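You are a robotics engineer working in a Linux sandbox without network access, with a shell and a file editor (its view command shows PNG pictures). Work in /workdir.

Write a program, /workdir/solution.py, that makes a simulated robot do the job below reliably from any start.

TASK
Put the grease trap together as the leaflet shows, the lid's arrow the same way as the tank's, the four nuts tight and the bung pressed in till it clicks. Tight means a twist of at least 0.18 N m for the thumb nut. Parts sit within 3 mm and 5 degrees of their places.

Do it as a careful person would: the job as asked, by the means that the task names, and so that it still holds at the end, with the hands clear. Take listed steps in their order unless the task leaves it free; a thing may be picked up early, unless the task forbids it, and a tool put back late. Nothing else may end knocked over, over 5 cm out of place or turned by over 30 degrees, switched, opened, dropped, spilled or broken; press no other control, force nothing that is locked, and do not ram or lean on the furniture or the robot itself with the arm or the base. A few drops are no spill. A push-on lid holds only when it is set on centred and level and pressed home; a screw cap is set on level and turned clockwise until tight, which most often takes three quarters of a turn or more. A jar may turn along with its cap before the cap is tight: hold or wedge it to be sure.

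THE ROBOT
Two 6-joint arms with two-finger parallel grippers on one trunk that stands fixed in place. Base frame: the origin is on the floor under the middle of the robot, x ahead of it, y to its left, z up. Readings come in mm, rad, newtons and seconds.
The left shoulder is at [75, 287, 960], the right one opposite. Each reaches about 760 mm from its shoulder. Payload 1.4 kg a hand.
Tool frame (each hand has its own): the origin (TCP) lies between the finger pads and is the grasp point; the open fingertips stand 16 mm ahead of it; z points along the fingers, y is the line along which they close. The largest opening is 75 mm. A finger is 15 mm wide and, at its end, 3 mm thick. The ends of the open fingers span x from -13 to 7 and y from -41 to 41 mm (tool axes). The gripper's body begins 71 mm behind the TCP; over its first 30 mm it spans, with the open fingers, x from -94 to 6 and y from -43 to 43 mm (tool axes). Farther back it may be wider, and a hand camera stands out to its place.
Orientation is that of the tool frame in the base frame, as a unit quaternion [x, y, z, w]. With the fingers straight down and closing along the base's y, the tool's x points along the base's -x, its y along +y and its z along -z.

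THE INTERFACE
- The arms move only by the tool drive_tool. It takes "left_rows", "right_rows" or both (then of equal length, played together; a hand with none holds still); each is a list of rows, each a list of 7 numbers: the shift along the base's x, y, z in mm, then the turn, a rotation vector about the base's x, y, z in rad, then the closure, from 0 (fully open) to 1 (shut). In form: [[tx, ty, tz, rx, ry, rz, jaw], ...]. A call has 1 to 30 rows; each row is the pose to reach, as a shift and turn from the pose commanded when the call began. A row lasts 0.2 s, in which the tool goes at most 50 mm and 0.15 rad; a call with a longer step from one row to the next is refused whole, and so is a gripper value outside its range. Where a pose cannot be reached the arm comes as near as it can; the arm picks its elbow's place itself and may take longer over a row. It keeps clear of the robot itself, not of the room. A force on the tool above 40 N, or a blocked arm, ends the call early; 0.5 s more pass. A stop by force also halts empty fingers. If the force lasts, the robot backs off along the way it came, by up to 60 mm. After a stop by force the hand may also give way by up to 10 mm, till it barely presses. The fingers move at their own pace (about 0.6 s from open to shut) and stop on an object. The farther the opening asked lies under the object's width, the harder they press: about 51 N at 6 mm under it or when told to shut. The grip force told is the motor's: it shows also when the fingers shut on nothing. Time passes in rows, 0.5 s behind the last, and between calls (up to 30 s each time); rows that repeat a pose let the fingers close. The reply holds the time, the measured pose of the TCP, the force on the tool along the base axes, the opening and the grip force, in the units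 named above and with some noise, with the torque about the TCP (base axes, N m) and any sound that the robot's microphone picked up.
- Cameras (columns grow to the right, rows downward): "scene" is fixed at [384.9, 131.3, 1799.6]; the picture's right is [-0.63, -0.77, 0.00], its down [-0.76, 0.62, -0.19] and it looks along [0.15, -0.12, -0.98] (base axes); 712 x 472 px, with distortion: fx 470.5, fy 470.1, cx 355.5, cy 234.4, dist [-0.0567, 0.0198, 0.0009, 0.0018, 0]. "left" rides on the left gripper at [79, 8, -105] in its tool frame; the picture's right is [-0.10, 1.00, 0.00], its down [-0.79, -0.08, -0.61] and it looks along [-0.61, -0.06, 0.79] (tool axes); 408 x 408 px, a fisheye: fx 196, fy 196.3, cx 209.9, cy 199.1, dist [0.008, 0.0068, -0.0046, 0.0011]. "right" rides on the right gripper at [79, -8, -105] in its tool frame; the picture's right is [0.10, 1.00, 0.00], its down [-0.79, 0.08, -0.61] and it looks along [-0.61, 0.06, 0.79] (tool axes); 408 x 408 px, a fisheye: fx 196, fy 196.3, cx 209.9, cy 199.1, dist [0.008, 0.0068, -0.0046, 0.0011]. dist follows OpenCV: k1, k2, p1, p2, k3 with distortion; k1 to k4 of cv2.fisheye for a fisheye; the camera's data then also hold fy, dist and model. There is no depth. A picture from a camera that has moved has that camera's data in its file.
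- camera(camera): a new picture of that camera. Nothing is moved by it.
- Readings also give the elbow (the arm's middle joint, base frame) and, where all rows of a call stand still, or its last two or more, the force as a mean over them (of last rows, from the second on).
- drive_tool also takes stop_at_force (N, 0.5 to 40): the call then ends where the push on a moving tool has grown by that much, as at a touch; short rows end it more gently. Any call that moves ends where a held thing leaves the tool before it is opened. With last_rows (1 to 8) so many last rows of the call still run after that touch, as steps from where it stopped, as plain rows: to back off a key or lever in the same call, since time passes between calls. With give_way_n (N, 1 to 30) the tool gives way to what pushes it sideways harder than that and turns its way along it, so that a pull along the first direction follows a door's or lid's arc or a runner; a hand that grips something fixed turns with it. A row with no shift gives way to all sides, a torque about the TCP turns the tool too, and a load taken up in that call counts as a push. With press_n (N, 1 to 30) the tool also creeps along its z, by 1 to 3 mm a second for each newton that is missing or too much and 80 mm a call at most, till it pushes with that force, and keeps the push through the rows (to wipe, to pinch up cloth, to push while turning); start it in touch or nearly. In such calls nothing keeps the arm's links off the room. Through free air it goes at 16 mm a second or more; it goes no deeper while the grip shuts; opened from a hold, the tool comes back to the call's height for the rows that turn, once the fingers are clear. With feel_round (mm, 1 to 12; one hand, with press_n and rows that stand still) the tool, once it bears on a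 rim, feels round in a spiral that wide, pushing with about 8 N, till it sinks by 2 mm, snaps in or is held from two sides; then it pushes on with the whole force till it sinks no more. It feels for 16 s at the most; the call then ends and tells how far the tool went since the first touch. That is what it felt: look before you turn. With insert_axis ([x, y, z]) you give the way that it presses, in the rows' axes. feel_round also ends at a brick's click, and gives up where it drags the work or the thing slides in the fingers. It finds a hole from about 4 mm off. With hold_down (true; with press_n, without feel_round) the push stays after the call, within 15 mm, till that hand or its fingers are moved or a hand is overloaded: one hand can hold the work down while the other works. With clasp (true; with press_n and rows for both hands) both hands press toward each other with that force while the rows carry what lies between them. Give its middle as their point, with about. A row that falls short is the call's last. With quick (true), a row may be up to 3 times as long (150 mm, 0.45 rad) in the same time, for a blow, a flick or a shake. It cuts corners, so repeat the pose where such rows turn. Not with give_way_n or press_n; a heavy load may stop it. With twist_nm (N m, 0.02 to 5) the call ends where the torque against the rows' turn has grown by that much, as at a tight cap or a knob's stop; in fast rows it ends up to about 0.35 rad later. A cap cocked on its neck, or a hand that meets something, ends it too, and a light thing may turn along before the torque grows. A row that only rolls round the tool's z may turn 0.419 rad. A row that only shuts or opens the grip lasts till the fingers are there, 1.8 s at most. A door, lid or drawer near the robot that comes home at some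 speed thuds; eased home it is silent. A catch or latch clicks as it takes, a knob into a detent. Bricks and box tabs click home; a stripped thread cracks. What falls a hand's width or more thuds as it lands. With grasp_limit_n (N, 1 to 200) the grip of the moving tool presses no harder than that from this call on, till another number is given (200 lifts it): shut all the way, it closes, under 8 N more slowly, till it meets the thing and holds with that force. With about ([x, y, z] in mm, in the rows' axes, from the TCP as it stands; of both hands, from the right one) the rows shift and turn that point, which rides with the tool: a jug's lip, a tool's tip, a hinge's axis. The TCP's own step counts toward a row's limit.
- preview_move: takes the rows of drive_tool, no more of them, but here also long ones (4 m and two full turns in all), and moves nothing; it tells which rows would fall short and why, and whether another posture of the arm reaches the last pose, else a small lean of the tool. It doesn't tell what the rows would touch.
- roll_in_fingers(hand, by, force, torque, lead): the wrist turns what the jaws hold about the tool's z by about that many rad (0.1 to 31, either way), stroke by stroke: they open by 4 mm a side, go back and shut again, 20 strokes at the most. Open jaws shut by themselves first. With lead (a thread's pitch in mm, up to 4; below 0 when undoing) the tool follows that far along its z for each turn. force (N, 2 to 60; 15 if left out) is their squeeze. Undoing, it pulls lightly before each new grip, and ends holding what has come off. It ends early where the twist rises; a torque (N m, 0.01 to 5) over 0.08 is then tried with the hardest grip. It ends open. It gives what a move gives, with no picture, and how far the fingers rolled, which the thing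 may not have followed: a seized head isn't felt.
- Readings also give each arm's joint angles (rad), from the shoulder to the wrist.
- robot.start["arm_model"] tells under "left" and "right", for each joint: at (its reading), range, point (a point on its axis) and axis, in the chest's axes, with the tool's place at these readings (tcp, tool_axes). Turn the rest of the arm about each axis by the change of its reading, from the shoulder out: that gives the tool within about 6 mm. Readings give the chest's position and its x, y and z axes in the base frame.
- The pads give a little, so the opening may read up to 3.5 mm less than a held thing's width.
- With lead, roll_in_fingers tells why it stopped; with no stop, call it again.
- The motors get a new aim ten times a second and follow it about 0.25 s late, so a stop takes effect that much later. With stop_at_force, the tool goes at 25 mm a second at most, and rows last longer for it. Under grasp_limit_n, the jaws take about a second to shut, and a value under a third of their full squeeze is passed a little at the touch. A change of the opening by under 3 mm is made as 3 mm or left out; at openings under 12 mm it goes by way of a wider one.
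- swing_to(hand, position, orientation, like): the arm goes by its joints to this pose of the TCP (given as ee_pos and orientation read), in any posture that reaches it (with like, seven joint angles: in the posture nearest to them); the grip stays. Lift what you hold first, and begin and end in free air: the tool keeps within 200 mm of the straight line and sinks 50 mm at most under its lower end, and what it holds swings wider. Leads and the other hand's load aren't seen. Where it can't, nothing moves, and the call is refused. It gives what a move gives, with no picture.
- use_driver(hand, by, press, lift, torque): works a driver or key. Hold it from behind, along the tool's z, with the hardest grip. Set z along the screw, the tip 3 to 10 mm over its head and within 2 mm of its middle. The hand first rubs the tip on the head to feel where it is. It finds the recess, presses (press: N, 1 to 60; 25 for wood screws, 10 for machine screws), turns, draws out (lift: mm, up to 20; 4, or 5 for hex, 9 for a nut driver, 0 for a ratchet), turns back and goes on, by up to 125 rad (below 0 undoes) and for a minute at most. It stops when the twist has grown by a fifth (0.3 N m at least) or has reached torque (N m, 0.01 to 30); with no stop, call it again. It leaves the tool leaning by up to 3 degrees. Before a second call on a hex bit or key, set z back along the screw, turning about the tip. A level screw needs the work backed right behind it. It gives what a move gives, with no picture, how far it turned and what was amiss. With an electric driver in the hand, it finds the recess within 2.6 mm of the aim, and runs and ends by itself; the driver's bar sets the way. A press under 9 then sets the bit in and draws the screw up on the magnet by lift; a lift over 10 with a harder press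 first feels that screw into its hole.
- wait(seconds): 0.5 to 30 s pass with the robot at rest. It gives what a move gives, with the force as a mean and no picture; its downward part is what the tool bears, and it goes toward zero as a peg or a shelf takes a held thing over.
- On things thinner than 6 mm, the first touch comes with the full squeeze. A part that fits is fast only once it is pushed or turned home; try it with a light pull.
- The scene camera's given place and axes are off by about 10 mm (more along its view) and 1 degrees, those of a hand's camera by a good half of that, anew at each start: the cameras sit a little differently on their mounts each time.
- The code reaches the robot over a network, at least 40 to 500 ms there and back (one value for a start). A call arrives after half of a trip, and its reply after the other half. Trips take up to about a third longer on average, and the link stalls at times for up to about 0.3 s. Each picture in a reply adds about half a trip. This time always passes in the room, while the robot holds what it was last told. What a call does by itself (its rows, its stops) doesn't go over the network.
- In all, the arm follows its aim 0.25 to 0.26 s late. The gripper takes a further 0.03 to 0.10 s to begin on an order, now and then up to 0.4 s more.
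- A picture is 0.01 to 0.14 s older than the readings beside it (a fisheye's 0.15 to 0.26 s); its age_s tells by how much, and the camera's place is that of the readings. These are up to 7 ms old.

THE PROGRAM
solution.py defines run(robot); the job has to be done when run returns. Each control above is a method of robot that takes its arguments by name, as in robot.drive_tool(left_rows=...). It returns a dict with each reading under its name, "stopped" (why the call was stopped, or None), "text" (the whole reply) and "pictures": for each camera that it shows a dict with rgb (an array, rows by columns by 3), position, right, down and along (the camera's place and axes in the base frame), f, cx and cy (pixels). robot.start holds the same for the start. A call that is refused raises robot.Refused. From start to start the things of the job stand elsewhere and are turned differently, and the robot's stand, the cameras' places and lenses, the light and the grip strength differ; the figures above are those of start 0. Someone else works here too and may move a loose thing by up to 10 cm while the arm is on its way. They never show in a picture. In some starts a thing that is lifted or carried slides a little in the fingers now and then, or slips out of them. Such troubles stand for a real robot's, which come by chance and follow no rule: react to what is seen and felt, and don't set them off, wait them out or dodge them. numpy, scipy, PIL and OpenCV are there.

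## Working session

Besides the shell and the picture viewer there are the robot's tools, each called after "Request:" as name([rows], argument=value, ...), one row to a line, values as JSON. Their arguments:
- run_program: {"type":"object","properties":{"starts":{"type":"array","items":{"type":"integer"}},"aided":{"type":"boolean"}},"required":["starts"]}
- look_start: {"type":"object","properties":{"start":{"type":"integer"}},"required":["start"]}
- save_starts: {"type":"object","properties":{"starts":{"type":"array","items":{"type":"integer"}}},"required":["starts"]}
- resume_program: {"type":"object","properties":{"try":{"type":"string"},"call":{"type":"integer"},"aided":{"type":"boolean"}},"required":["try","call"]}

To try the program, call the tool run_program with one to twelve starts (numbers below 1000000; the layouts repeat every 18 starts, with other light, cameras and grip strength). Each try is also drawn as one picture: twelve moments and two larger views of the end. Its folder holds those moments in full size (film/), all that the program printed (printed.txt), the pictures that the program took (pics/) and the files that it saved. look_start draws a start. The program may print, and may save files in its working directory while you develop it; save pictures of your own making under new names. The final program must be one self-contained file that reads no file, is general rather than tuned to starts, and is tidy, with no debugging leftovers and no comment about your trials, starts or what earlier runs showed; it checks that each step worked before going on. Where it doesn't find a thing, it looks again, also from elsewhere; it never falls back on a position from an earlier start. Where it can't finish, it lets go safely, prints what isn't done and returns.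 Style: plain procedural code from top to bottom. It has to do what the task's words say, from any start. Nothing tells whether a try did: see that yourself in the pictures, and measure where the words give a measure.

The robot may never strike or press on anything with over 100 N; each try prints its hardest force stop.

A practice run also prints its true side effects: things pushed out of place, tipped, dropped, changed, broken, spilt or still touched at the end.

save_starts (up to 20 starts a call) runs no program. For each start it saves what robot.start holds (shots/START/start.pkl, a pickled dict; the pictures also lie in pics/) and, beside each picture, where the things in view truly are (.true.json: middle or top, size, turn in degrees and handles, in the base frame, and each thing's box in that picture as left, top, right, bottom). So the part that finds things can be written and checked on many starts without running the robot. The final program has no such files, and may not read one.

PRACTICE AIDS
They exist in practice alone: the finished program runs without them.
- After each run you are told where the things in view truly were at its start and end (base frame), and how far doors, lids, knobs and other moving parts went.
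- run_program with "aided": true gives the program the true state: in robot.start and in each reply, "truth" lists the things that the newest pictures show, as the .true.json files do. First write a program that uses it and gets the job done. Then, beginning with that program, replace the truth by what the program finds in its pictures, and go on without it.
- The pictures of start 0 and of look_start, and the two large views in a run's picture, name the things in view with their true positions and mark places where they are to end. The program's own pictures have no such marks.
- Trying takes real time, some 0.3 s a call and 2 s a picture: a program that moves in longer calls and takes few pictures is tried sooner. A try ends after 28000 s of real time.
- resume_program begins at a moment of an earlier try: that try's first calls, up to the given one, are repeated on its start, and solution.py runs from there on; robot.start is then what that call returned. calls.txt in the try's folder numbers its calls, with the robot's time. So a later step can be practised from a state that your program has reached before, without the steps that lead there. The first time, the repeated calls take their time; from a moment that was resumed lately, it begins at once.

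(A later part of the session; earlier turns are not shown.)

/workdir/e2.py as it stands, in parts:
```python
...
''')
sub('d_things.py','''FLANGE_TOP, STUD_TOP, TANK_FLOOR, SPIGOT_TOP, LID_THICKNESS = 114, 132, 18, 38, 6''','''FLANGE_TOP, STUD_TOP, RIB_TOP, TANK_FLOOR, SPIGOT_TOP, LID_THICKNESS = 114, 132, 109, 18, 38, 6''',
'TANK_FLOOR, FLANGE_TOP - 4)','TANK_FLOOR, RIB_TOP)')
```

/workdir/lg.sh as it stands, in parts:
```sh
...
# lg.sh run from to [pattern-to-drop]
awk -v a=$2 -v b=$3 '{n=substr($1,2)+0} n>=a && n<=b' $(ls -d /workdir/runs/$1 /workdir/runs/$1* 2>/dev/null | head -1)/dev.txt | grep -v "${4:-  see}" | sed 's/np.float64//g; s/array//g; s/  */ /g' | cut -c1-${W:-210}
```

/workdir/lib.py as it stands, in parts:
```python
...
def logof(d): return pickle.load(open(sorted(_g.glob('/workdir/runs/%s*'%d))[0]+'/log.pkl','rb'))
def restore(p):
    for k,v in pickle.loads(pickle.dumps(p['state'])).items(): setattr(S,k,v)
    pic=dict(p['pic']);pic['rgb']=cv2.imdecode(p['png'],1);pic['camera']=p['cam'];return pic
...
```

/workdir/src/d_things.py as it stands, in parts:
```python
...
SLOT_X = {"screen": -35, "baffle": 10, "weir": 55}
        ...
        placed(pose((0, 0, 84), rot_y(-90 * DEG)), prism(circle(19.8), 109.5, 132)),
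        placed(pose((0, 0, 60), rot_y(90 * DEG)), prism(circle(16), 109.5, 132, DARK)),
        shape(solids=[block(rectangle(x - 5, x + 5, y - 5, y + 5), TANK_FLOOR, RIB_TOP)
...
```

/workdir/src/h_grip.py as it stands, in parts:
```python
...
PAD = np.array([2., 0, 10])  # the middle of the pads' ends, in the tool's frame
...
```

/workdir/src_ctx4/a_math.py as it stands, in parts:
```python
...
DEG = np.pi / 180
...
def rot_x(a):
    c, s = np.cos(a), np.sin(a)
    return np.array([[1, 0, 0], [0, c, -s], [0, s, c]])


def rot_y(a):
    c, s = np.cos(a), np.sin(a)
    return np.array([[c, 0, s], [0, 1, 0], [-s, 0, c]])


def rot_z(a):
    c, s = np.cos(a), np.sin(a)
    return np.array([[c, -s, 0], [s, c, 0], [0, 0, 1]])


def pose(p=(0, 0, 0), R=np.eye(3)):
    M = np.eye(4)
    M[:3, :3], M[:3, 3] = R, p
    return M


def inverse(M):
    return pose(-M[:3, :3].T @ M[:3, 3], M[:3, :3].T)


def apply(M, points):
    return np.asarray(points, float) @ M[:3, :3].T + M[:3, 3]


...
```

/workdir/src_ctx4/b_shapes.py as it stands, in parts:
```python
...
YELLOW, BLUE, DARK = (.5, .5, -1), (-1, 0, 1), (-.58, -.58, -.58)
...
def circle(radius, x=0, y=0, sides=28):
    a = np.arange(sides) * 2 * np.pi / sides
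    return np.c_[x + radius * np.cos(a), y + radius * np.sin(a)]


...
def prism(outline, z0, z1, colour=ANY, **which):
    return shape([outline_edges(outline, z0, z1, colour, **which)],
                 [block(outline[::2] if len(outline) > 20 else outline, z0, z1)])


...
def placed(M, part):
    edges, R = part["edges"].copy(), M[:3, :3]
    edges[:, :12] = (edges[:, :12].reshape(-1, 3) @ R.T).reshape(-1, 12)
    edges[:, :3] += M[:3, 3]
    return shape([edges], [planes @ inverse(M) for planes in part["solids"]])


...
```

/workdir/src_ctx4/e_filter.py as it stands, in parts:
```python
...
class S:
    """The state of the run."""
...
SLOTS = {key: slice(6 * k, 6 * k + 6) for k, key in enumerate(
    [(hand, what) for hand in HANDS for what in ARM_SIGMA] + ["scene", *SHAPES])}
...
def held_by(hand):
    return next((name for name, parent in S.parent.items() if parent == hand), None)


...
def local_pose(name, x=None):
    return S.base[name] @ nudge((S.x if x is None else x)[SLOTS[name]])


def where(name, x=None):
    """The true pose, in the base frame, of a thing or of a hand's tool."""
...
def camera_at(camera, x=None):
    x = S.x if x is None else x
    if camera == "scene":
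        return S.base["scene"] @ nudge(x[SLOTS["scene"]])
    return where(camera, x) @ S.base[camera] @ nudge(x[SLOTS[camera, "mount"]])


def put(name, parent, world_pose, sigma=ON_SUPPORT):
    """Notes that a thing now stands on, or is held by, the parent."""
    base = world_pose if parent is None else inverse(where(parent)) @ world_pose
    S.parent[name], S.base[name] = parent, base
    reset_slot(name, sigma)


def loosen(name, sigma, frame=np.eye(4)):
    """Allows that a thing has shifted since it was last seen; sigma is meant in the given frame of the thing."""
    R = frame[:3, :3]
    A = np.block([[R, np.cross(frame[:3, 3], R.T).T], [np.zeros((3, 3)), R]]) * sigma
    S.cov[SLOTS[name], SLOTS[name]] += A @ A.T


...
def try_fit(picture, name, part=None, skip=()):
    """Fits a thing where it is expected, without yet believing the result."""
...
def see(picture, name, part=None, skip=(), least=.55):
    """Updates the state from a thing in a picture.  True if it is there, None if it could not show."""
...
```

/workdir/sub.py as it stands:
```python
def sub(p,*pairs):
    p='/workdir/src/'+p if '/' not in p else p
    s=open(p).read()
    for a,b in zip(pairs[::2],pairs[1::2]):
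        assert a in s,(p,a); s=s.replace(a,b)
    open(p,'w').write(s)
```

```bash
cd /workdir && python3 - <<'E'
from sub import sub
sub('d_things.py',"placed(pose((0, 0, 60), rot_y(90 * DEG)), prism(circle(16), 109.5, 132, DARK))","placed(pose((0, 0, 40), rot_y(90 * DEG)), prism(circle(19.3), 109.5, 132.3, DARK))")
E
for r in 027_start6 028_start6 029_start6; do echo "#### $r"; grep -h "truth\|==\|plan" runs/$r/dev.txt | sed 's/np.float64//g; s/array//g; s/  */ /g' | cut -c1-130; done
```

```text
#### 027_start6
[0] == done finding the kit t=0 real=3
[60] == done bringing the tank within reach t=74 real=58
[60] plan screen 28.62 right 0.00 [ 0. 0. 62.] 35.00 leave reach/room [63, 28] 16.60
[67] == trouble screen t=96 real=72
[69] plan screen 24.48 right 0.00 [ 0. 0. 70.] 30.00 leave reach/room [64, 27] 22.10
[73] == trouble screen t=108 real=78
[75] plan screen 11.40 right 0.00 [ 0. 30. 77.] 25.00 leave reach/room [56, 18] 6.30
[80] truth screen [301. -41. 0.] yaw -19.00 tilt 0 | belief [216.3 15.2 -5.5] yaw 159.5 tilt 0.7
[88] truth screen [301. -41. 0.] yaw -19.00 tilt 0 | belief [219.5 16. 21.5] yaw -21.9 tilt 1.5
[88] == took screen t=131 real=91
[91] truth screen [301. -41. 0.] yaw -19.00 tilt 0 | belief [-39.2 -9.6 142.8] yaw 0.4 tilt 9.7
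[93] truth screen [301. -41. 0.] yaw -19.00 tilt 0 | belief [-33.5 1.3 129.8] yaw -0.2 tilt 6.5
[98] truth screen [301. -41. 0.] yaw -19.00 tilt 0 | belief [-32.3 0.4 122.8] yaw -0.3 tilt 6.3
[103] truth screen [301. -41. 0.] yaw -19.00 tilt 0 | belief [-36.2 -2.3 126.6] yaw 0.3 tilt 6.2
[108] truth screen [301. -41. 0.] yaw -19.00 tilt 0 | belief [-36.4 -10.8 127.7] yaw 0.6 tilt 3.6
[114] truth screen [301. -41. 0.] yaw -19.00 tilt 0 | belief [-36. -3.9 111.7] yaw 0.2 tilt 1.7
[114] == trouble screen t=165 real=109
[118] truth screen [301. -41. 0.] yaw -19.00 tilt 0 | belief [-35. -5. 138.9] yaw 0.4 tilt 4.5
[120] truth screen [301. -41. 0.] yaw -19.00 tilt 0 | belief [-34.8 1.8 124.7] yaw -0.1 tilt 6.1
[125] truth screen [301. -41. 0.] yaw -19.00 tilt 0 | belief [-34.1 -1.3 125.5] yaw -0.2 tilt 6.0
[127] truth screen [301. -41. 0.] yaw -19.00 tilt 0 | belief [-36. -1.3 125.6] yaw 0.1 tilt 5.9
[129] truth screen [301. -41. 0.] yaw -19.00 tilt 0 | belief [-35. -1.1 126.3] yaw 0.0 tilt 6.0
[131] truth screen [301. -41. 0.] yaw -19.00 tilt 0 | belief [-36.1 -1.4 115.1] yaw 0.1 tilt 1.8
[131] == trouble screen t=186 real=123
[135] truth screen [301. -41. 0.] yaw -19.00 tilt 0 | belief [-35.4 -0.4 148.2] yaw -0.0 tilt 6.1
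[137] truth screen [301. -41. 0.] yaw -19.00 tilt 0 | belief [-35.8 0.1 127.6] yaw 0.2 tilt 6.1
[142] truth screen [301. -41. 0.] yaw -19.00 tilt 0 | belief [-34.7 -1.4 125.1] yaw -0.1 tilt 5.6
[144] truth screen [301. -41. 0.] yaw -19.00 tilt 0 | belief [-35.6 5. 118.9] yaw -0.2 tilt 4.8
[144] == trouble screen t=204 real=135
[145] == trouble clearing the hands t=207 real=137
[146] == trouble clearing the hands t=208 real=138
[147] == trouble clearing the hands t=210 real=138
[148] == trouble clearing the hands t=212 real=139
[149] == trouble clearing the hands t=214 real=140
#### 028_start6
[0] == done finding the kit t=0 real=3
[48] == done bringing the tank within reach t=62 real=42
[48] plan screen 28.61 right 0.00 [ 0. 0. 62.] 35.00 leave reach/room [62, 26] 16.60
[58] truth screen [300. -40.8 0. ] yaw -19.00 tilt 0 | belief [301.1 -42.5 0.6] yaw -19.1 tilt 0.4
[70] truth screen [295.9 -53.2 25. ] yaw -19.00 tilt 1 | belief [297.3 -55.1 25. ] yaw -19.1 tilt 1.6
[70] == took screen t=99 real=59
[73] truth screen [-37.8 -7.1 142. ] yaw 0.00 tilt 5 | belief [-37.8 -5.3 143.3] yaw -0.1 tilt 5.2
[75] truth screen [-37.1 -8.3 122. ] yaw 0.00 tilt 5 | belief [-36.1 -7. 121.2] yaw 0.1 tilt 3.9
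[80] truth screen [-34.9 -3.7 126. ] yaw 0.00 tilt 7 | belief [-34.9 1.5 126.6] yaw -0.3 tilt 6.4
[84] truth screen [-36.4 -5.4 127. ] yaw 0.00 tilt 7 | belief [-35.4 -0.9 127.2] yaw -0.2 tilt 6.2
[86] truth screen [-35.2 -0.5 85. ] yaw 0.00 tilt 2 | belief [-34.8 3.3 84.6] yaw -0.5 tilt 0.9
[86] == trouble screen t=123 real=74
[90] truth screen [-34.2 -9. 138. ] yaw 1.00 tilt 6 | belief [-33.7 -4.5 136.1] yaw 0.3 tilt 2.9
[92] truth screen [-33.9 -8. 119. ] yaw 1.00 tilt 7 | belief [-34.1 -3.7 117.4] yaw 0.3 tilt 4.8
[95] truth screen [-35.6 -6.6 128. ] yaw 0.00 tilt 9 | belief [-35.2 -1.6 127.1] yaw 0.1 tilt 6.0
[97] truth screen [-35.4 -1.5 87. ] yaw 0.00 tilt 3 | belief [-34.4 2.9 85.3] yaw -0.4 tilt 0.6
[99] truth screen [-36.1 -0.3 63. ] yaw 0.00 tilt 3 | belief [-35.9 4.9 60.5] yaw 0.0 tilt 1.4
[99] == trouble screen t=142 real=88
[103] truth screen [-34.7 -6.8 140. ] yaw 0.00 tilt 6 | belief [-34.2 -1.4 138. ] yaw 0.2 tilt 2.7
[105] truth screen [-34.4 -10. 120. ] yaw 0.00 tilt 8 | belief [-33.7 -4.3 117.7] yaw 0.1 tilt 4.8
[110] truth screen [-34.7 -6.8 128. ] yaw 0.00 tilt 9 | belief [-33.7 1.1 126.6] yaw -0.1 tilt 5.5
[114] truth screen [-36.4 -9.5 128. ] yaw 0.00 tilt 10 | belief [-35.8 -1.9 124.2] yaw 0.0 tilt 4.2
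[119] truth screen [-36.9 -7.3 132. ] yaw 0.00 tilt 12 | belief [-36.3 0.4 128.3] yaw -0.1 tilt 6.0
[123] truth screen [-35.7 -2.4 91. ] yaw 0.00 tilt 7 | belief [-35.2 4. 87.6] yaw -0.2 tilt 1.2
[123] == trouble screen t=171 real=106
[127] truth screen [-32.7 -11.4 143. ] yaw 0.00 tilt 10 | belief [-33.1 -4.4 139.6] yaw 0.1 tilt 4.6
[129] truth screen [-33. -12.4 126. ] yaw 0.00 tilt 11 | belief [-32.4 -4. 117.5] yaw 0.0 tilt 4.2
[133] truth screen [-36.4 -9.5 136. ] yaw 0.00 tilt 12 | belief [-35.7 -1.5 131.4] yaw -0.2 tilt 5.7
[138] truth screen [-35.4 -9.7 126. ] yaw 0.00 tilt 12 | belief [-35.3 -1.4 122. ] yaw 0.2 tilt 5.2
[142] truth screen [-34.2 -9. 132. ] yaw 0.00 tilt 13 | belief [-34.4 -0.8 127.7] yaw -0.2 tilt 5.9
[144] truth screen [-34.9 -3.7 94. ] yaw 0.00 tilt 8 | belief [-35. 4.1 89.2] yaw -0.5 tilt 1.3
[144] == trouble screen t=197 real=122
[148] truth screen [-36.1 -12.6 143. ] yaw 0.00 tilt 12 | belief [-36. -4. 138.8] yaw -0.1 tilt 4.9
[150] truth screen [-36.9 -11.4 131. ] yaw 0.00 tilt 12 | belief [-36.2 -3.5 126.1] yaw 0.1 tilt 5.7
[154] truth screen [-35.2 -8.8 130. ] yaw 0.00 tilt 13 | belief [-34.6 -1.1 125.6] yaw -0.0 tilt 6.0
[156] truth screen [-34.9 -3.7 94. ] yaw 0.00 tilt 8 | belief [-35.1 4.2 89.3] yaw -0.4 tilt 1.3
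[156] == trouble screen t=213 real=134
[162] == done clearing the hands t=231 real=141
#### 029_start6
[0] == done finding the kit t=0 real=4
[51] == done bringing the tank within reach t=66 real=61
[51] plan screen 29.23 right 0.00 [ 0. 0. 69.] 35.00 leave reach/room [64, 27] 18.10
[61] truth screen [302.1 -49.2 0. ] yaw -21.00 tilt 0 | belief [302.8 -48.1 0.3] yaw -20.6 tilt 0.5
[70] truth screen [297.9 -60.4 29. ] yaw -20.00 tilt 1 | belief [300.1 -58.2 30.4] yaw -20.6 tilt 0.4
[70] == took screen t=103 real=85
[73] truth screen [-35.3 -10.7 136. ] yaw 0.00 tilt 4 | belief [-35.9 -8.4 137.7] yaw 0.1 tilt 4.6
[75] truth screen [-35.4 -7.5 122. ] yaw 0.00 tilt 5 | belief [-36.1 -6. 120.1] yaw -0.0 tilt 5.3
[80] truth screen [-35.6 -4.4 129. ] yaw 0.00 tilt 6 | belief [-36.2 -2.7 129.9] yaw 0.4 tilt 6.5
[85] truth screen [-35. -2.4 124. ] yaw 0.00 tilt 5 | belief [-36.3 -1.3 125.8] yaw 0.3 tilt 6.3
[90] truth screen [-36.3 -3.1 124. ] yaw 0.00 tilt 5 | belief [-36.3 -1.8 125.4] yaw -0.1 tilt 6.1
[96] truth screen [-34.5 -0.5 81. ] yaw 0.00 tilt 1 | belief [-34.6 1.3 82.4] yaw -0.4 tilt 0.3
[98] truth screen [-35.2 0.7 18. ] yaw 0.00 tilt 0 | belief [-35. 2.3 19.4] yaw -0.5 tilt 0.7
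[102] truth screen [-35.2 0.7 18. ] yaw 0.00 tilt 0 | belief [-35.3 0. 18.1] yaw -0.0 tilt 0.2
[102] == done screen t=149 real=117
[102] plan baffle 29.26 right 0.00 [ 0. 0. 71.] 30.00 leave reach/room [57, 18] 19.50
[107] truth baffle [208.5 -13. 0. ] yaw -21.00 tilt 0 | belief [208.4 -11.3 -0.4] yaw -20.4 tilt 0.5
[116] truth baffle [206.3 -20.7 33. ] yaw -21.00 tilt 0 | belief [206.4 -17.7 33.8] yaw -20.8 tilt 0.5
[116] == took baffle t=171 real=131
[119] truth baffle [ 10.3 -4. 144. ] yaw -1.00 tilt 5 | belief [ 9.8 -2.1 145.3] yaw -0.3 tilt 5.8
[121] truth baffle [ 9.9 -1.8 122. ] yaw 0.00 tilt 6 | belief [ 10. 0.1 123.1] yaw 0.2 tilt 6.1
[124] truth baffle [ 9.6 -2.8 127. ] yaw 0.00 tilt 6 | belief [ 9.3 -1.3 127.7] yaw 0.3 tilt 6.1
[126] truth baffle [10.2 -0.8 85. ] yaw -1.00 tilt 1 | belief [10.1 0.9 86.1] yaw -0.3 tilt 0.8
[128] truth baffle [10.7 1.1 19. ] yaw 0.00 tilt 1 | belief [ 9.9 2.5 20.2] yaw -0.3 tilt 1.2
[132] truth baffle [ 9.8 1.4 18. ] yaw 0.00 tilt 0 | belief [10.4 -0. 18.5] yaw -0.6 tilt 0.3
[132] == done baffle t=199 real=156
[132] plan weir 27.14 right 0.00 [ 0. -15. 51.] 25.00 leave reach/room [62, 25] 9.30
[140] truth weir [255.2 -31.6 0. ] yaw -21.00 tilt 0 | belief [255.4 -28.6 -0.1] yaw -20.6 tilt 0.4
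[148] truth weir [253.5 -37.3 33. ] yaw -21.00 tilt 0 | belief [254.7 -33.9 33.5] yaw -20.3 tilt 0.6
[148] == took weir t=223 real=173
[151] truth weir [ 54.3 -3.1 147. ] yaw -1.00 tilt 5 | belief [ 54.4 -0.7 147.4] yaw -0.3 tilt 5.8
[153] truth weir [ 54.3 -3.1 128. ] yaw 0.00 tilt 5 | belief [ 54.7 -0.1 128.4] yaw 0.1 tilt 6.0
[155] truth weir [ 53.6 -1.8 108. ] yaw -1.00 tilt 1 | belief [ 53.7 1.5 108. ] yaw -0.3 tilt 2.2
[155] == trouble weir t=238 real=186
[159] truth weir [ 58.5 -6.4 140. ] yaw -1.00 tilt 4 | belief [ 58.6 -3.4 141. ] yaw -0.1 tilt 5.0
[161] truth weir [ 57.1 -3.9 122. ] yaw -1.00 tilt 5 | belief [ 57.5 -0.7 123.1] yaw -0.3 tilt 5.7
[166] truth weir [ 55.2 -3.3 128. ] yaw 0.00 tilt 5 | belief [ 55.4 -0.8 128.4] yaw -0.0 tilt 6.0
[168] truth weir [54.8 -1.2 85. ] yaw 0.00 tilt 0 | belief [54.9 1.8 85.9] yaw -0.0 tilt 0.6
[170] truth weir [55.1 -0.2 18. ] yaw 0.00 tilt 0 | belief [54.5 2.5 18.5] yaw 0.0 tilt 0.5
[174] truth weir [55.4 0.8 18. ] yaw 0.00 tilt 0 | belief [55.6 -0. 19.4] yaw -0.3 tilt 0.4
[174] == done weir t=266 real=211
[174] plan strainer -6.43 right 0.00 [ 0. -0. 86.5] 40.00 leave reach/room [68, 28] -0.70
[178] truth strainer [ 181.6 -154. 0. ] yaw 69.00 tilt 0 | belief [ 182.2 -152.8 -0.7] yaw -20.5 tilt 0.5
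[190] == trouble strainer t=289 real=223
[196] plan strainer -6.43 right 0.00 [ 0. 0. 86.5] 40.00 leave reach/room [70, 30] -0.70
[203] truth strainer [ 191.2 -156.8 0. ] yaw 69.00 tilt 0 | belief [ 191.7 -155. -0.2] yaw 159.5 tilt 0.5
[209] == trouble strainer t=321 real=238
 if DEV.get('stop')==label or DEV['nt']>=DEV.get('troubles',99): raise SystemExit
```

```bash
cd /workdir && ls runs; for r in runs/00[3-9]* runs/01[0-2]*; do if [ -f $r/dev.txt ]; then echo "## $r"; grep -h "truth" $r/dev.txt | sed 's/np.float64//g; s/array//g; s/  */ /g' | cut -c1-130 | head -14; fi; done | head -120
```

```text
002_start16
003_start1
004_start1
005_start11
006_start11
007_start11
008_start6
009_start5
010_start0
010_start5
011_start5
012_start14
012_start5
013_start0
013_start2
014_start1
015_start1
016_start11
016_start14
017_start11
018_start11
019_start11
020_start11
021_start11
022_start11
023_start11
024_start11
025_start11
026_start11
027_start14
027_start6
028_start14
028_start6
029_start14
029_start6
030_start1
030_start14
031_start14
032_start11
033_start1
033_start14
## runs/012_start14
## runs/012_start5
```

```bash
cd /workdir && for r in runs/013* runs/014* runs/015* runs/016* runs/017*; do if [ -f $r/dev.txt ]; then echo "## $r"; grep -h "truth\|==" $r/dev.txt | sed 's/np.float64//g; s/array//g; s/  */ /g' | cut -c1-130 | head -32; fi; done; ls runs/033_start1 runs/033_start1/film | head -40; cat runs/033_start1/printed.txt | tail
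```

```text
## runs/013_start0
## runs/013_start2
## runs/014_start1
[18] truth nut 4 [107.4 -77.3 149. ] yaw -70.00 tilt 3 | belief [107.4 -77.1 150.1] yaw -0.2 tilt 1.6
[25] truth nut 4 [109.5 -73.8 136. ] yaw -69.00 tilt 2 | belief [108.9 -72.4 138. ] yaw 0.1 tilt 0.2
[25] == hover t=34 real=23
[27] truth nut 4 [109.5 -75.2 132. ] yaw -70.00 tilt 2 | belief [109.2 -73.4 133.8] yaw 0.0 tilt 0.2
[29] truth nut 4 [108.1 -73.8 127. ] yaw -70.00 tilt 2 | belief [108. -72.6 129.8] yaw -0.1 tilt 0.6
[31] truth nut 4 [108.1 -73.8 125. ] yaw -70.00 tilt 0 | belief [107.8 -71.1 127.6] yaw 0.1 tilt 0.5
[33] truth nut 4 [108.1 -73.8 125. ] yaw -70.00 tilt 0 | belief [108.3 -72.2 127.6] yaw -0.1 tilt 0.8
[35] truth nut 4 [108.1 -73.8 125. ] yaw -71.00 tilt 0 | belief [107.9 -71.1 127.8] yaw 0.1 tilt 1.0
[35] == down t=42 real=32
[37] truth nut 4 [108.1 -73.8 125. ] yaw -71.00 tilt 0 | belief [109.8 -77.4 114.7] yaw -24.7 tilt 1.8
[39] truth nut 4 [108.1 -73.8 125. ] yaw -71.00 tilt 0 | belief [110.6 -91.7 106.2] yaw -25.5 tilt 3.9
[41] truth nut 4 [108.1 -73.8 125. ] yaw -71.00 tilt 0 | belief [110.6 -91.7 106.1] yaw -25.5 tilt 3.9
## runs/015_start1
[38] truth nut 4 [108.1 -73.8 125. ] yaw -71.00 tilt 0 | belief [108. -74. 125.] yaw -0.0 tilt 0.0
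[43] truth nut 4 [108.1 -73.8 125. ] yaw -71.00 tilt 0 | belief [108. -74. 125.] yaw 0.0 tilt 0.0
[46] == s0 t=60 real=33
[49] truth nut 4 [108.1 -73.8 124. ] yaw 96.00 tilt 0 | belief [108. -74. 125.] yaw -0.0 tilt 0.0
[54] truth nut 4 [108.1 -73.8 124. ] yaw 96.00 tilt 0 | belief [108. -74. 125.] yaw -0.0 tilt 0.0
[58] == s1 t=83 real=50
[61] truth nut 4 [108.1 -73.8 124. ] yaw -101.00 tilt 0 | belief [108. -74. 125.] yaw -0.0 tilt 0.0
[66] truth nut 4 [108.1 -73.8 124. ] yaw -101.00 tilt 0 | belief [108. -74. 125.] yaw 0.0 tilt 0.0
[68] == s2 t=104 real=66
[71] truth nut 4 [108.1 -73.8 123. ] yaw 67.00 tilt 0 | belief [108. -74. 125.] yaw 0.0 tilt 0.0
[76] truth nut 4 [108.1 -73.8 123. ] yaw 67.00 tilt 0 | belief [108. -74. 125.] yaw 0.0 tilt 0.0
[77] == s3 t=125 real=80
[80] truth nut 4 [108.1 -73.8 123. ] yaw -129.00 tilt 0 | belief [108. -74. 125.] yaw -0.0 tilt 0.0
[85] truth nut 4 [108.1 -73.8 123. ] yaw -129.00 tilt 0 | belief [108. -74. 125.] yaw -0.0 tilt 0.0
[87] == s4 t=146 real=96
[90] truth nut 4 [108.1 -73.8 122. ] yaw 39.00 tilt 0 | belief [108. -74. 125.] yaw 0.0 tilt 0.0
[95] truth nut 4 [108.1 -73.8 122. ] yaw 39.00 tilt 0 | belief [108. -74. 125.] yaw -0.0 tilt 0.0
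[97] == s5 t=168 real=111
[100] truth nut 4 [108.1 -73.8 122. ] yaw 204.00 tilt 0 | belief [108. -74. 125.] yaw 0.0 tilt 0.0
[105] truth nut 4 [108.1 -73.8 122. ] yaw 204.00 tilt 0 | belief [108. -74. 125.] yaw 0.0 tilt 0.0
[107] == s6 t=190 real=125
[110] truth nut 4 [108.1 -73.8 121. ] yaw 14.00 tilt 0 | belief [108. -74. 125.] yaw -0.0 tilt 0.0
[115] truth nut 4 [108.1 -73.8 121. ] yaw 14.00 tilt 0 | belief [108. -74. 125.] yaw 0.0 tilt 0.0
[116] == s7 t=210 real=140
[119] truth nut 4 [108.1 -73.8 121. ] yaw 180.00 tilt 0 | belief [108. -74. 125.] yaw 0.0 tilt 0.0
[124] truth nut 4 [108.1 -73.8 121. ] yaw 180.00 tilt 0 | belief [108. -74. 125.] yaw -0.0 tilt 0.0
[126] == s8 t=232 real=156
## runs/016_start11
[7] truth screen [289.8 25.9 0. ] yaw 0.00 tilt 0 | belief [289.4 25.8 0.2] yaw -0.2 tilt 0.2
[9] truth screen [289.8 25.9 0. ] yaw 0.00 tilt 0 | belief [289.5 26.2 0.4] yaw -0.2 tilt 0.4
[12] truth screen [289.8 25.9 0. ] yaw 0.00 tilt 0 | belief [289.5 26.4 0.4] yaw -0.2 tilt 0.3
[17] truth screen [289.5 21.9 6. ] yaw 0.00 tilt 1 | belief [289.5 25.5 24.5] yaw 0.1 tilt 0.8
[21] truth screen [-34.5 -8.2 116. ] yaw 1.00 tilt 3 | belief [-34.4 -9.2 127.7] yaw 0.2 tilt 4.5
[25] truth screen [-35.2 -2.2 112. ] yaw 1.00 tilt 2 | belief [-35. -4.8 121.8] yaw -0.1 tilt 2.4
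[30] truth screen [-34. 1.8 113. ] yaw 0.00 tilt 4 | belief [-33.7 0.2 119.6] yaw -0.4 tilt 6.3
[35] truth screen [-34.1 -0.2 113. ] yaw 0.00 tilt 3 | belief [-34.2 -2. 120. ] yaw -0.1 tilt 5.3
[39] == over screen t=53 real=41
[41] truth screen [-35. 0.8 80. ] yaw 1.00 tilt 2 | belief [-34.6 -0.6 86.3] yaw 0.2 tilt 0.2
[43] truth screen [-35. 0.8 19. ] yaw 0.00 tilt 1 | belief [-35.2 -1.1 25.2] yaw -0.1 tilt 0.6
[46] truth screen [-35. 0.8 18. ] yaw 0.00 tilt 0 | belief [-35.4 -1. 25.3] yaw -0.1 tilt 0.5
[46] == done screen t=65 real=54
[48] truth baffle [190.6 25.1 0. ] yaw 0.00 tilt 0 | belief [189.8 25. 0.3] yaw 0.1 tilt 0.1
[50] truth baffle [190.6 25.1 0. ] yaw 0.00 tilt 0 | belief [189.7 25.3 0.2] yaw 0.1 tilt 0.1
[52] truth baffle [190.6 25.1 0. ] yaw 0.00 tilt 0 | belief [189.7 25.5 0.2] yaw 0.1 tilt 0.1
[58] truth baffle [189.6 26.1 28. ] yaw 1.00 tilt 0 | belief [188.8 26.6 28.3] yaw 0.4 tilt 0.5
[62] truth baffle [ 11.9 -1.6 116. ] yaw 0.00 tilt 5 | belief [ 11.8 -2.8 122. ] yaw 0.1 tilt 5.6
[64] truth baffle [ 10. 0.5 117. ] yaw 0.00 tilt 5 | belief [ 9.8 -0.9 122.9] yaw -0.1 tilt 6.0
[64] == over baffle t=89 real=73
[66] truth baffle [11. 0.4 78. ] yaw 0.00 tilt 1 | belief [10.3 -0.1 83.7] yaw 0.2 tilt 0.1
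[68] truth baffle [10. 0.5 18. ] yaw 0.00 tilt 1 | belief [ 8.5 -1.2 24.1] yaw 0.3 tilt 2.1
[71] truth baffle [10. 0.5 18. ] yaw 0.00 tilt 0 | belief [ 9. -1.4 24.9] yaw -0.2 tilt 2.3
[71] == done baffle t=101 real=85
[73] truth weir [240.7 25.4 0. ] yaw 0.00 tilt 0 | belief [239.8 25.5 0.2] yaw -0.0 tilt 0.1
[75] truth weir [240.7 25.4 0. ] yaw 0.00 tilt 0 | belief [239.8 25.8 0.1] yaw -0.0 tilt 0.0
[78] truth weir [240.7 25.4 0. ] yaw 0.00 tilt 0 | belief [239.9 25.8 0.1] yaw -0.1 tilt 0.1
[85] truth weir [240.6 24.4 27. ] yaw 0.00 tilt 0 | belief [239.4 25.1 27.3] yaw 0.2 tilt 0.1
[89] truth weir [ 55. -1.9 124. ] yaw 0.00 tilt 5 | belief [ 54.6 -1.1 124.3] yaw 0.1 tilt 5.7
[91] truth weir [ 55. -0.9 124. ] yaw 0.00 tilt 6 | belief [ 55.3 0.1 124.7] yaw 0.1 tilt 6.2
[91] == over weir t=128 real=103
[93] truth weir [56.1 0.1 85. ] yaw 0.00 tilt 0 | belief [54.6 0.7 86.3] yaw 0.6 tilt 1.2
## runs/016_start14
[6] truth screen [289.3 26.5 0. ] yaw 0.00 tilt 0 | belief [290.9 24.1 -0.1] yaw -0.4 tilt 0.1
[8] truth screen [289.3 26.5 0. ] yaw 0.00 tilt 0 | belief [290.9 24.1 -0.1] yaw -0.4 tilt 0.1
[14] truth screen [285.7 26.2 0. ] yaw 0.00 tilt 5 | belief [290.9 24.2 -0.3] yaw -0.4 tilt 0.0
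## runs/017_start11
[185] truth lid [ 1. -0.1 113. ] yaw 0.00 tilt 0 | belief [ -1.5 4.9 114.5] yaw 0.2 tilt 1.0
[187] truth lid [ 1.1 0.9 113. ] yaw 0.00 tilt 0 | belief [ 2. 2.9 112.3] yaw -0.4 tilt 0.9
runs/033_start1:
calls.txt
ck_0.pkl
ck_16.pkl
ck_20.pkl
ck_44.pkl
ck_60.pkl
dev.txt
film
film.png
log.pkl
pics
printed.txt
solution.py

runs/033_start1/film:
00_0s.png
01_8s.png
02_27s.png
03_32s.png
04_42s.png
05_53s.png
06_59s.png
07_72s.png
08_78s.png
09_83s.png
10_96s.png
11_96s.png
screen: the screen does not enter its slot
screen: the screen does not enter its slot
EXC SystemExit()
```

```bash
cd /workdir && cat > s32.py <<'E'
from lib import *
import sys
HH=dict(screen=45,baffle=46,weir=36)
def corners(M): return apply(M,[(0,-60.8,0),(0,60.8,0)])
for run in sys.argv[1:]:
    L=logof(run);first={}
    for p in L['pics']:
        if p['cam']=='scene': continue
        pic=restore(p);hand=p['cam'];name=held_by(hand)
        if name not in SLOT_X: continue
        if name not in first: first[name]=(local_pose(name),S.cov[SLOTS[name],SLOTS[name]].copy())
        t=[t for t in p['truth'] or [] if name in t['name']];k=[t for t in p['truth'] or [] if 'tank' in t['name']]
        if not t or not k: continue
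        t,k=t[0],k[0];W=pose(k['centre'][:2]+[752],rot_z(k['yaw']*DEG));c=apply(inverse(W),t['centre'])+(0,0,1)
        if abs(c[0]-SLOT_X[name])>20: continue
        loosen('tank',(.4,.4,0,0,0,.1*DEG));see(pic,'tank')
        M=inverse(where('tank'))@where(name)
        if corners(M)[:,2].min()<113: continue
        T=pose(c,rot_x(t['tilt']*DEG))@pose((0,0,-HH[name]))
        put(name,hand,where(hand)@first[name][0],(.7,.4,.5,.3*DEG,.3*DEG,.3*DEG))
        def err(M): 
            M=inverse(where('tank'))@M;return (corners(M)-corners(T))[:,1:].ravel().round(1)
        f0=try_fit(pic,name)[0];e0=err(camera_at(hand)@f0['pose'])
        loosen(name,(0,1,5,0,0,0));G=inverse(local_pose(name))@pose(PAD);G[:3,:3]=np.eye(3)
        loosen(name,(0,0,0,(1+abs(G[1,3])/12)*DEG,0,0),G)
        f1,seen,H=try_fit(pic,name);e1=err(camera_at(hand)@f1['pose'])
        print(run,p['n'],name,'still',e0,'%.2f %.1f'%(f0['match'],f0['score']),'free',e1,'%.2f %.1f'%(f1['match'],f1['score']))
E
python3 s32.py 033_start1 033_start14 029_start6 028_start6 2>&1 | sed 's/  */ /g'
```

```text
033_start1 22 screen still [6.2 0.1 5.9 6.4] 0.82 26.7 free [2.8 0.9 2.8 0.8] 0.82 29.0
033_start1 23 screen still [6.2 0. 5.8 6.4] 0.81 25.6 free [3. 0.8 3. 1.3] 0.81 27.4
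033_start1 25 screen still [ 5.9 -1.3 5.4 5.9] 0.78 21.1 free [ 5.7 -3.6 5.3 2.4] 0.80 25.4
033_start1 30 screen still [5.8 0.2 5.3 6.2] 0.79 23.0 free [3.1 0.8 3. 1.5] 0.80 25.7
033_start1 34 screen still [5.4 0.2 5. 6.2] 0.80 24.6 free [2.5 0.9 2.5 1. ] 0.81 27.9
033_start1 38 screen still [ 5.5 -0.5 5.1 6.9] 0.80 24.3 free [2.3 0.3 2.2 1.4] 0.81 27.5
033_start1 47 screen still [ 7.8 -2.4 7.3 7. ] 0.82 24.6 free [ 8.8 -5.7 8.3 3.1] 0.82 31.4
033_start1 48 screen still [ 8. -2.5 7.5 6.9] 0.82 24.5 free [ 5.5 -2. 5.4 1.2] 0.84 31.3
033_start1 50 screen still [ 6.2 -0.7 5.8 7.3] 0.78 20.6 free [2.9 0. 2.9 1.2] 0.80 25.6
033_start1 54 screen still [ 7.8 1.1 7.3 10.1] 0.75 21.5 free [ 5. -3.1 4.8 1.5] 0.78 27.0
033_start14 30 screen still [-1.3 0.8 -1.2 -0.2] 0.85 30.4 free [-0.3 0.8 -0.4 1.3] 0.86 31.0
033_start14 31 screen still [-1.3 0.8 -1.2 -0.3] 0.86 30.6 free [-0.2 0.8 -0.3 1.3] 0.86 31.3
033_start14 33 screen still [-1. 0.7 -0.9 -0.7] 0.84 29.7 free [-0.4 0.7 -0.4 0.3] 0.84 29.4
033_start14 35 screen still [-1.8 -0.5 -1.7 -1.1] 0.86 30.2 free [-1.1 -0.5 -1.1 0. ] 0.85 30.5
033_start14 71 baffle still [ 3.8 -0.1 3.8 -0.3] 0.80 37.1 free [ 4.2 -0.3 4.1 0.4] 0.80 38.3
033_start14 72 baffle still [3.2 1.3 3.2 1. ] 0.80 36.8 free [3.4 1.1 3.4 1.7] 0.79 37.2
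033_start14 74 baffle still [ 3.4 0.1 3.4 -0.5] 0.80 37.0 free [ 3.7 -0. 3.6 0.1] 0.79 37.8
033_start14 76 baffle still [3.6 0.1 3.6 0. ] 0.79 35.4 free [ 3.9 -0.1 3.9 0.6] 0.79 37.3
033_start14 85 baffle still [ 3.3 -0. 3.3 -0.2] 0.80 36.5 free [ 3.5 -0.1 3.5 0.5] 0.79 37.3
033_start14 86 baffle still [ 3.2 -0.2 3.2 -0.3] 0.79 35.8 free [ 3.5 -0.3 3.4 0.4] 0.79 37.2
033_start14 88 baffle still [ 3.9 -0.3 3.9 -0.2] 0.79 35.4 free [ 4.2 -0.5 4.1 0.6] 0.79 36.9
033_start14 90 baffle still [ 3.2 0.2 3.3 -0.5] 0.79 35.3 free [ 3.7 -0. 3.6 0.3] 0.79 36.6
029_start6 72 screen still [2.7 0.2 2.7 0.8] 0.85 36.8 free [2.1 1.3 2.1 1. ] 0.85 37.1
029_start6 73 screen still [2.2 0.9 2.2 0.8] 0.85 37.1 free [2.1 1.2 2.1 1.1] 0.85 37.4
029_start6 75 screen still [-0.7 0.4 -0.6 -0.6] 0.84 34.5 free [-1.6 1.2 -1.4 -1.8] 0.83 32.9
029_start6 80 screen still [ 2. -0.7 1.9 -0.2] 0.83 34.7 free [1.2 0.5 1.3 0. ] 0.83 34.6
029_start6 85 screen still [1.7 0.2 1.6 1.5] 0.83 33.0 free [1.5 0.5 1.4 1.8] 0.83 33.3
029_start6 90 screen still [ 1.8 -0.1 1.7 0.9] 0.83 33.2 free [1.5 0.4 1.4 1.2] 0.83 34.3
029_start6 118 baffle still [ 2.7 -0.4 2.5 1.2] 0.85 39.3 free [ 2.8 -0.2 2.5 2.3] 0.85 39.4
029_start6 119 baffle still [ 2.7 -0.6 2.6 1.1] 0.85 38.8 free [ 2.8 -0.3 2.5 2.1] 0.85 38.8
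029_start6 121 baffle still [ 2.4 -0.1 2.3 0.3] 0.85 37.3 free [2.5 0.3 2.3 1.8] 0.85 38.7
029_start6 124 baffle still [ 1.9 -0.4 1.8 -0.2] 0.85 37.6 free [ 2. -0.1 1.8 1.2] 0.86 38.9
029_start6 150 weir still [ 3.4 -1.6 3.1 0.7] 0.83 30.3 free [ 3.4 -1.4 3.1 1.9] 0.81 31.1
029_start6 151 weir still [ 3.5 -1.8 3.2 0.5] 0.82 30.4 free [ 3.5 -1.6 3.2 1.8] 0.82 32.1
029_start6 153 weir still [ 4.1 -1.8 3.8 0.7] 0.86 32.7 free [ 4. -1.5 3.7 2. ] 0.86 33.8
029_start6 158 weir still [ 4.1 -1.3 3.9 1.4] 0.85 31.9 free [ 4.2 -1.1 3.8 2.7] 0.85 33.4
029_start6 159 weir still [ 4.2 -1.4 3.9 1.2] 0.85 32.0 free [ 4.2 -1.2 3.9 2.6] 0.85 33.7
029_start6 161 weir still [ 3.9 -0.4 3.7 1.1] 0.86 33.3 free [ 4. -0.4 3.7 2.4] 0.86 34.2
029_start6 166 weir still [ 3.3 -1.2 3.1 0.6] 0.85 32.9 free [ 3.7 -1.7 3.3 2.3] 0.86 33.3
028_start6 72 screen still [-0.6 -0.7 -0.6 -0.4] 0.74 23.7 free [1.6 0.4 1.4 2.3] 0.78 26.7
028_start6 73 screen still [-0.6 -0.7 -0.6 -0.4] 0.73 23.0 free [1.5 0.4 1.3 2.2] 0.78 26.6
028_start6 75 screen still [ 0.4 -0.9 0.4 -0.7] 0.82 30.6 free [ 0.1 -0.4 0. 0. ] 0.82 32.9
028_start6 80 screen still [-0.7 -1.1 -0.7 -1.2] 0.76 23.9 free [3.9 0.9 3.5 3.7] 0.81 26.0
028_start6 84 screen still [-1.3 -1.2 -1.3 -1.7] 0.79 27.4 free [1.9 0.1 1.7 1.6] 0.82 29.6
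028_start6 89 screen still [ 0.7 0.7 0.9 -0.8] 0.83 25.0 free [1.1 0.7 1.1 1. ] 0.82 31.3
028_start6 90 screen still [-0.9 -0.3 -0.8 -1.9] 0.75 25.4 free [1.3 0.5 1.2 0.9] 0.83 31.6
028_start6 95 screen still [-0.7 0.2 -0.5 -0.9] 0.75 25.1 free [1.7 1.2 1.6 2. ] 0.82 30.2
028_start6 102 screen still [ 2.5 -0. 2.2 2.3] 0.81 23.5 free [2. 0.8 1.7 3.5] 0.80 28.8
028_start6 103 screen still [ 2.5 -0.2 2.2 2.1] 0.81 23.8 free [2.2 0.5 1.8 3.4] 0.80 27.9
028_start6 110 screen still [ 2. -1.7 1.5 1.7] 0.74 22.1 free [4.6 0.9 3.5 6.6] 0.82 26.3
028_start6 114 screen still [ 2.7 -0.2 2.4 1.2] 0.81 23.0 free [2.3 0.5 1.9 2.6] 0.81 29.7
028_start6 119 screen still [ 0.9 -2.1 0.5 -0.5] 0.76 22.8 free [1.9 0.7 1.6 2.2] 0.79 27.6
028_start6 126 screen still [ 1.3 -2.8 0.7 0.5] 0.78 25.1 free [2. 0.5 1.5 3.5] 0.80 28.0
028_start6 127 screen still [ 1.3 -3. 0.7 0.1] 0.77 23.6 free [2.1 0.4 1.5 3.2] 0.80 27.8
028_start6 129 screen still [ 1.3 -2.2 0.9 -0. ] 0.79 28.0 free [-0.7 -0.4 -0.6 -0.6] 0.80 29.3
028_start6 133 screen still [ 1.2 -3.7 0.4 0.1] 0.79 25.9 free [2. 0. 1.3 3.4] 0.83 31.6
028_start6 138 screen still [2.6 0.3 2.2 2.3] 0.82 24.2 free [2. 1.2 1.4 3.6] 0.82 30.1
028_start6 142 screen still [ 1.1 -2.4 0.6 -0.3] 0.77 24.5 free [1.9 0.8 1.4 2.9] 0.82 29.0
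028_start6 147 screen still [2.7 0.6 2.4 1.9] 0.81 23.8 free [2.3 1.2 1.9 3.2] 0.82 30.4
028_start6 148 screen still [ 1.7 -1.7 1.3 0.1] 0.76 24.4 free [2.2 1.1 1.8 2.7] 0.81 29.9
028_start6 150 screen still [ 1.5 -2.3 0.8 0.9] 0.80 26.1 free [ 2.1 -0.2 1.3 3.2] 0.81 29.7
028_start6 154 screen still [ 0.7 -1.8 0.2 0.3] 0.76 24.0 free [1.1 0.8 0.6 2.8] 0.80 28.2
```

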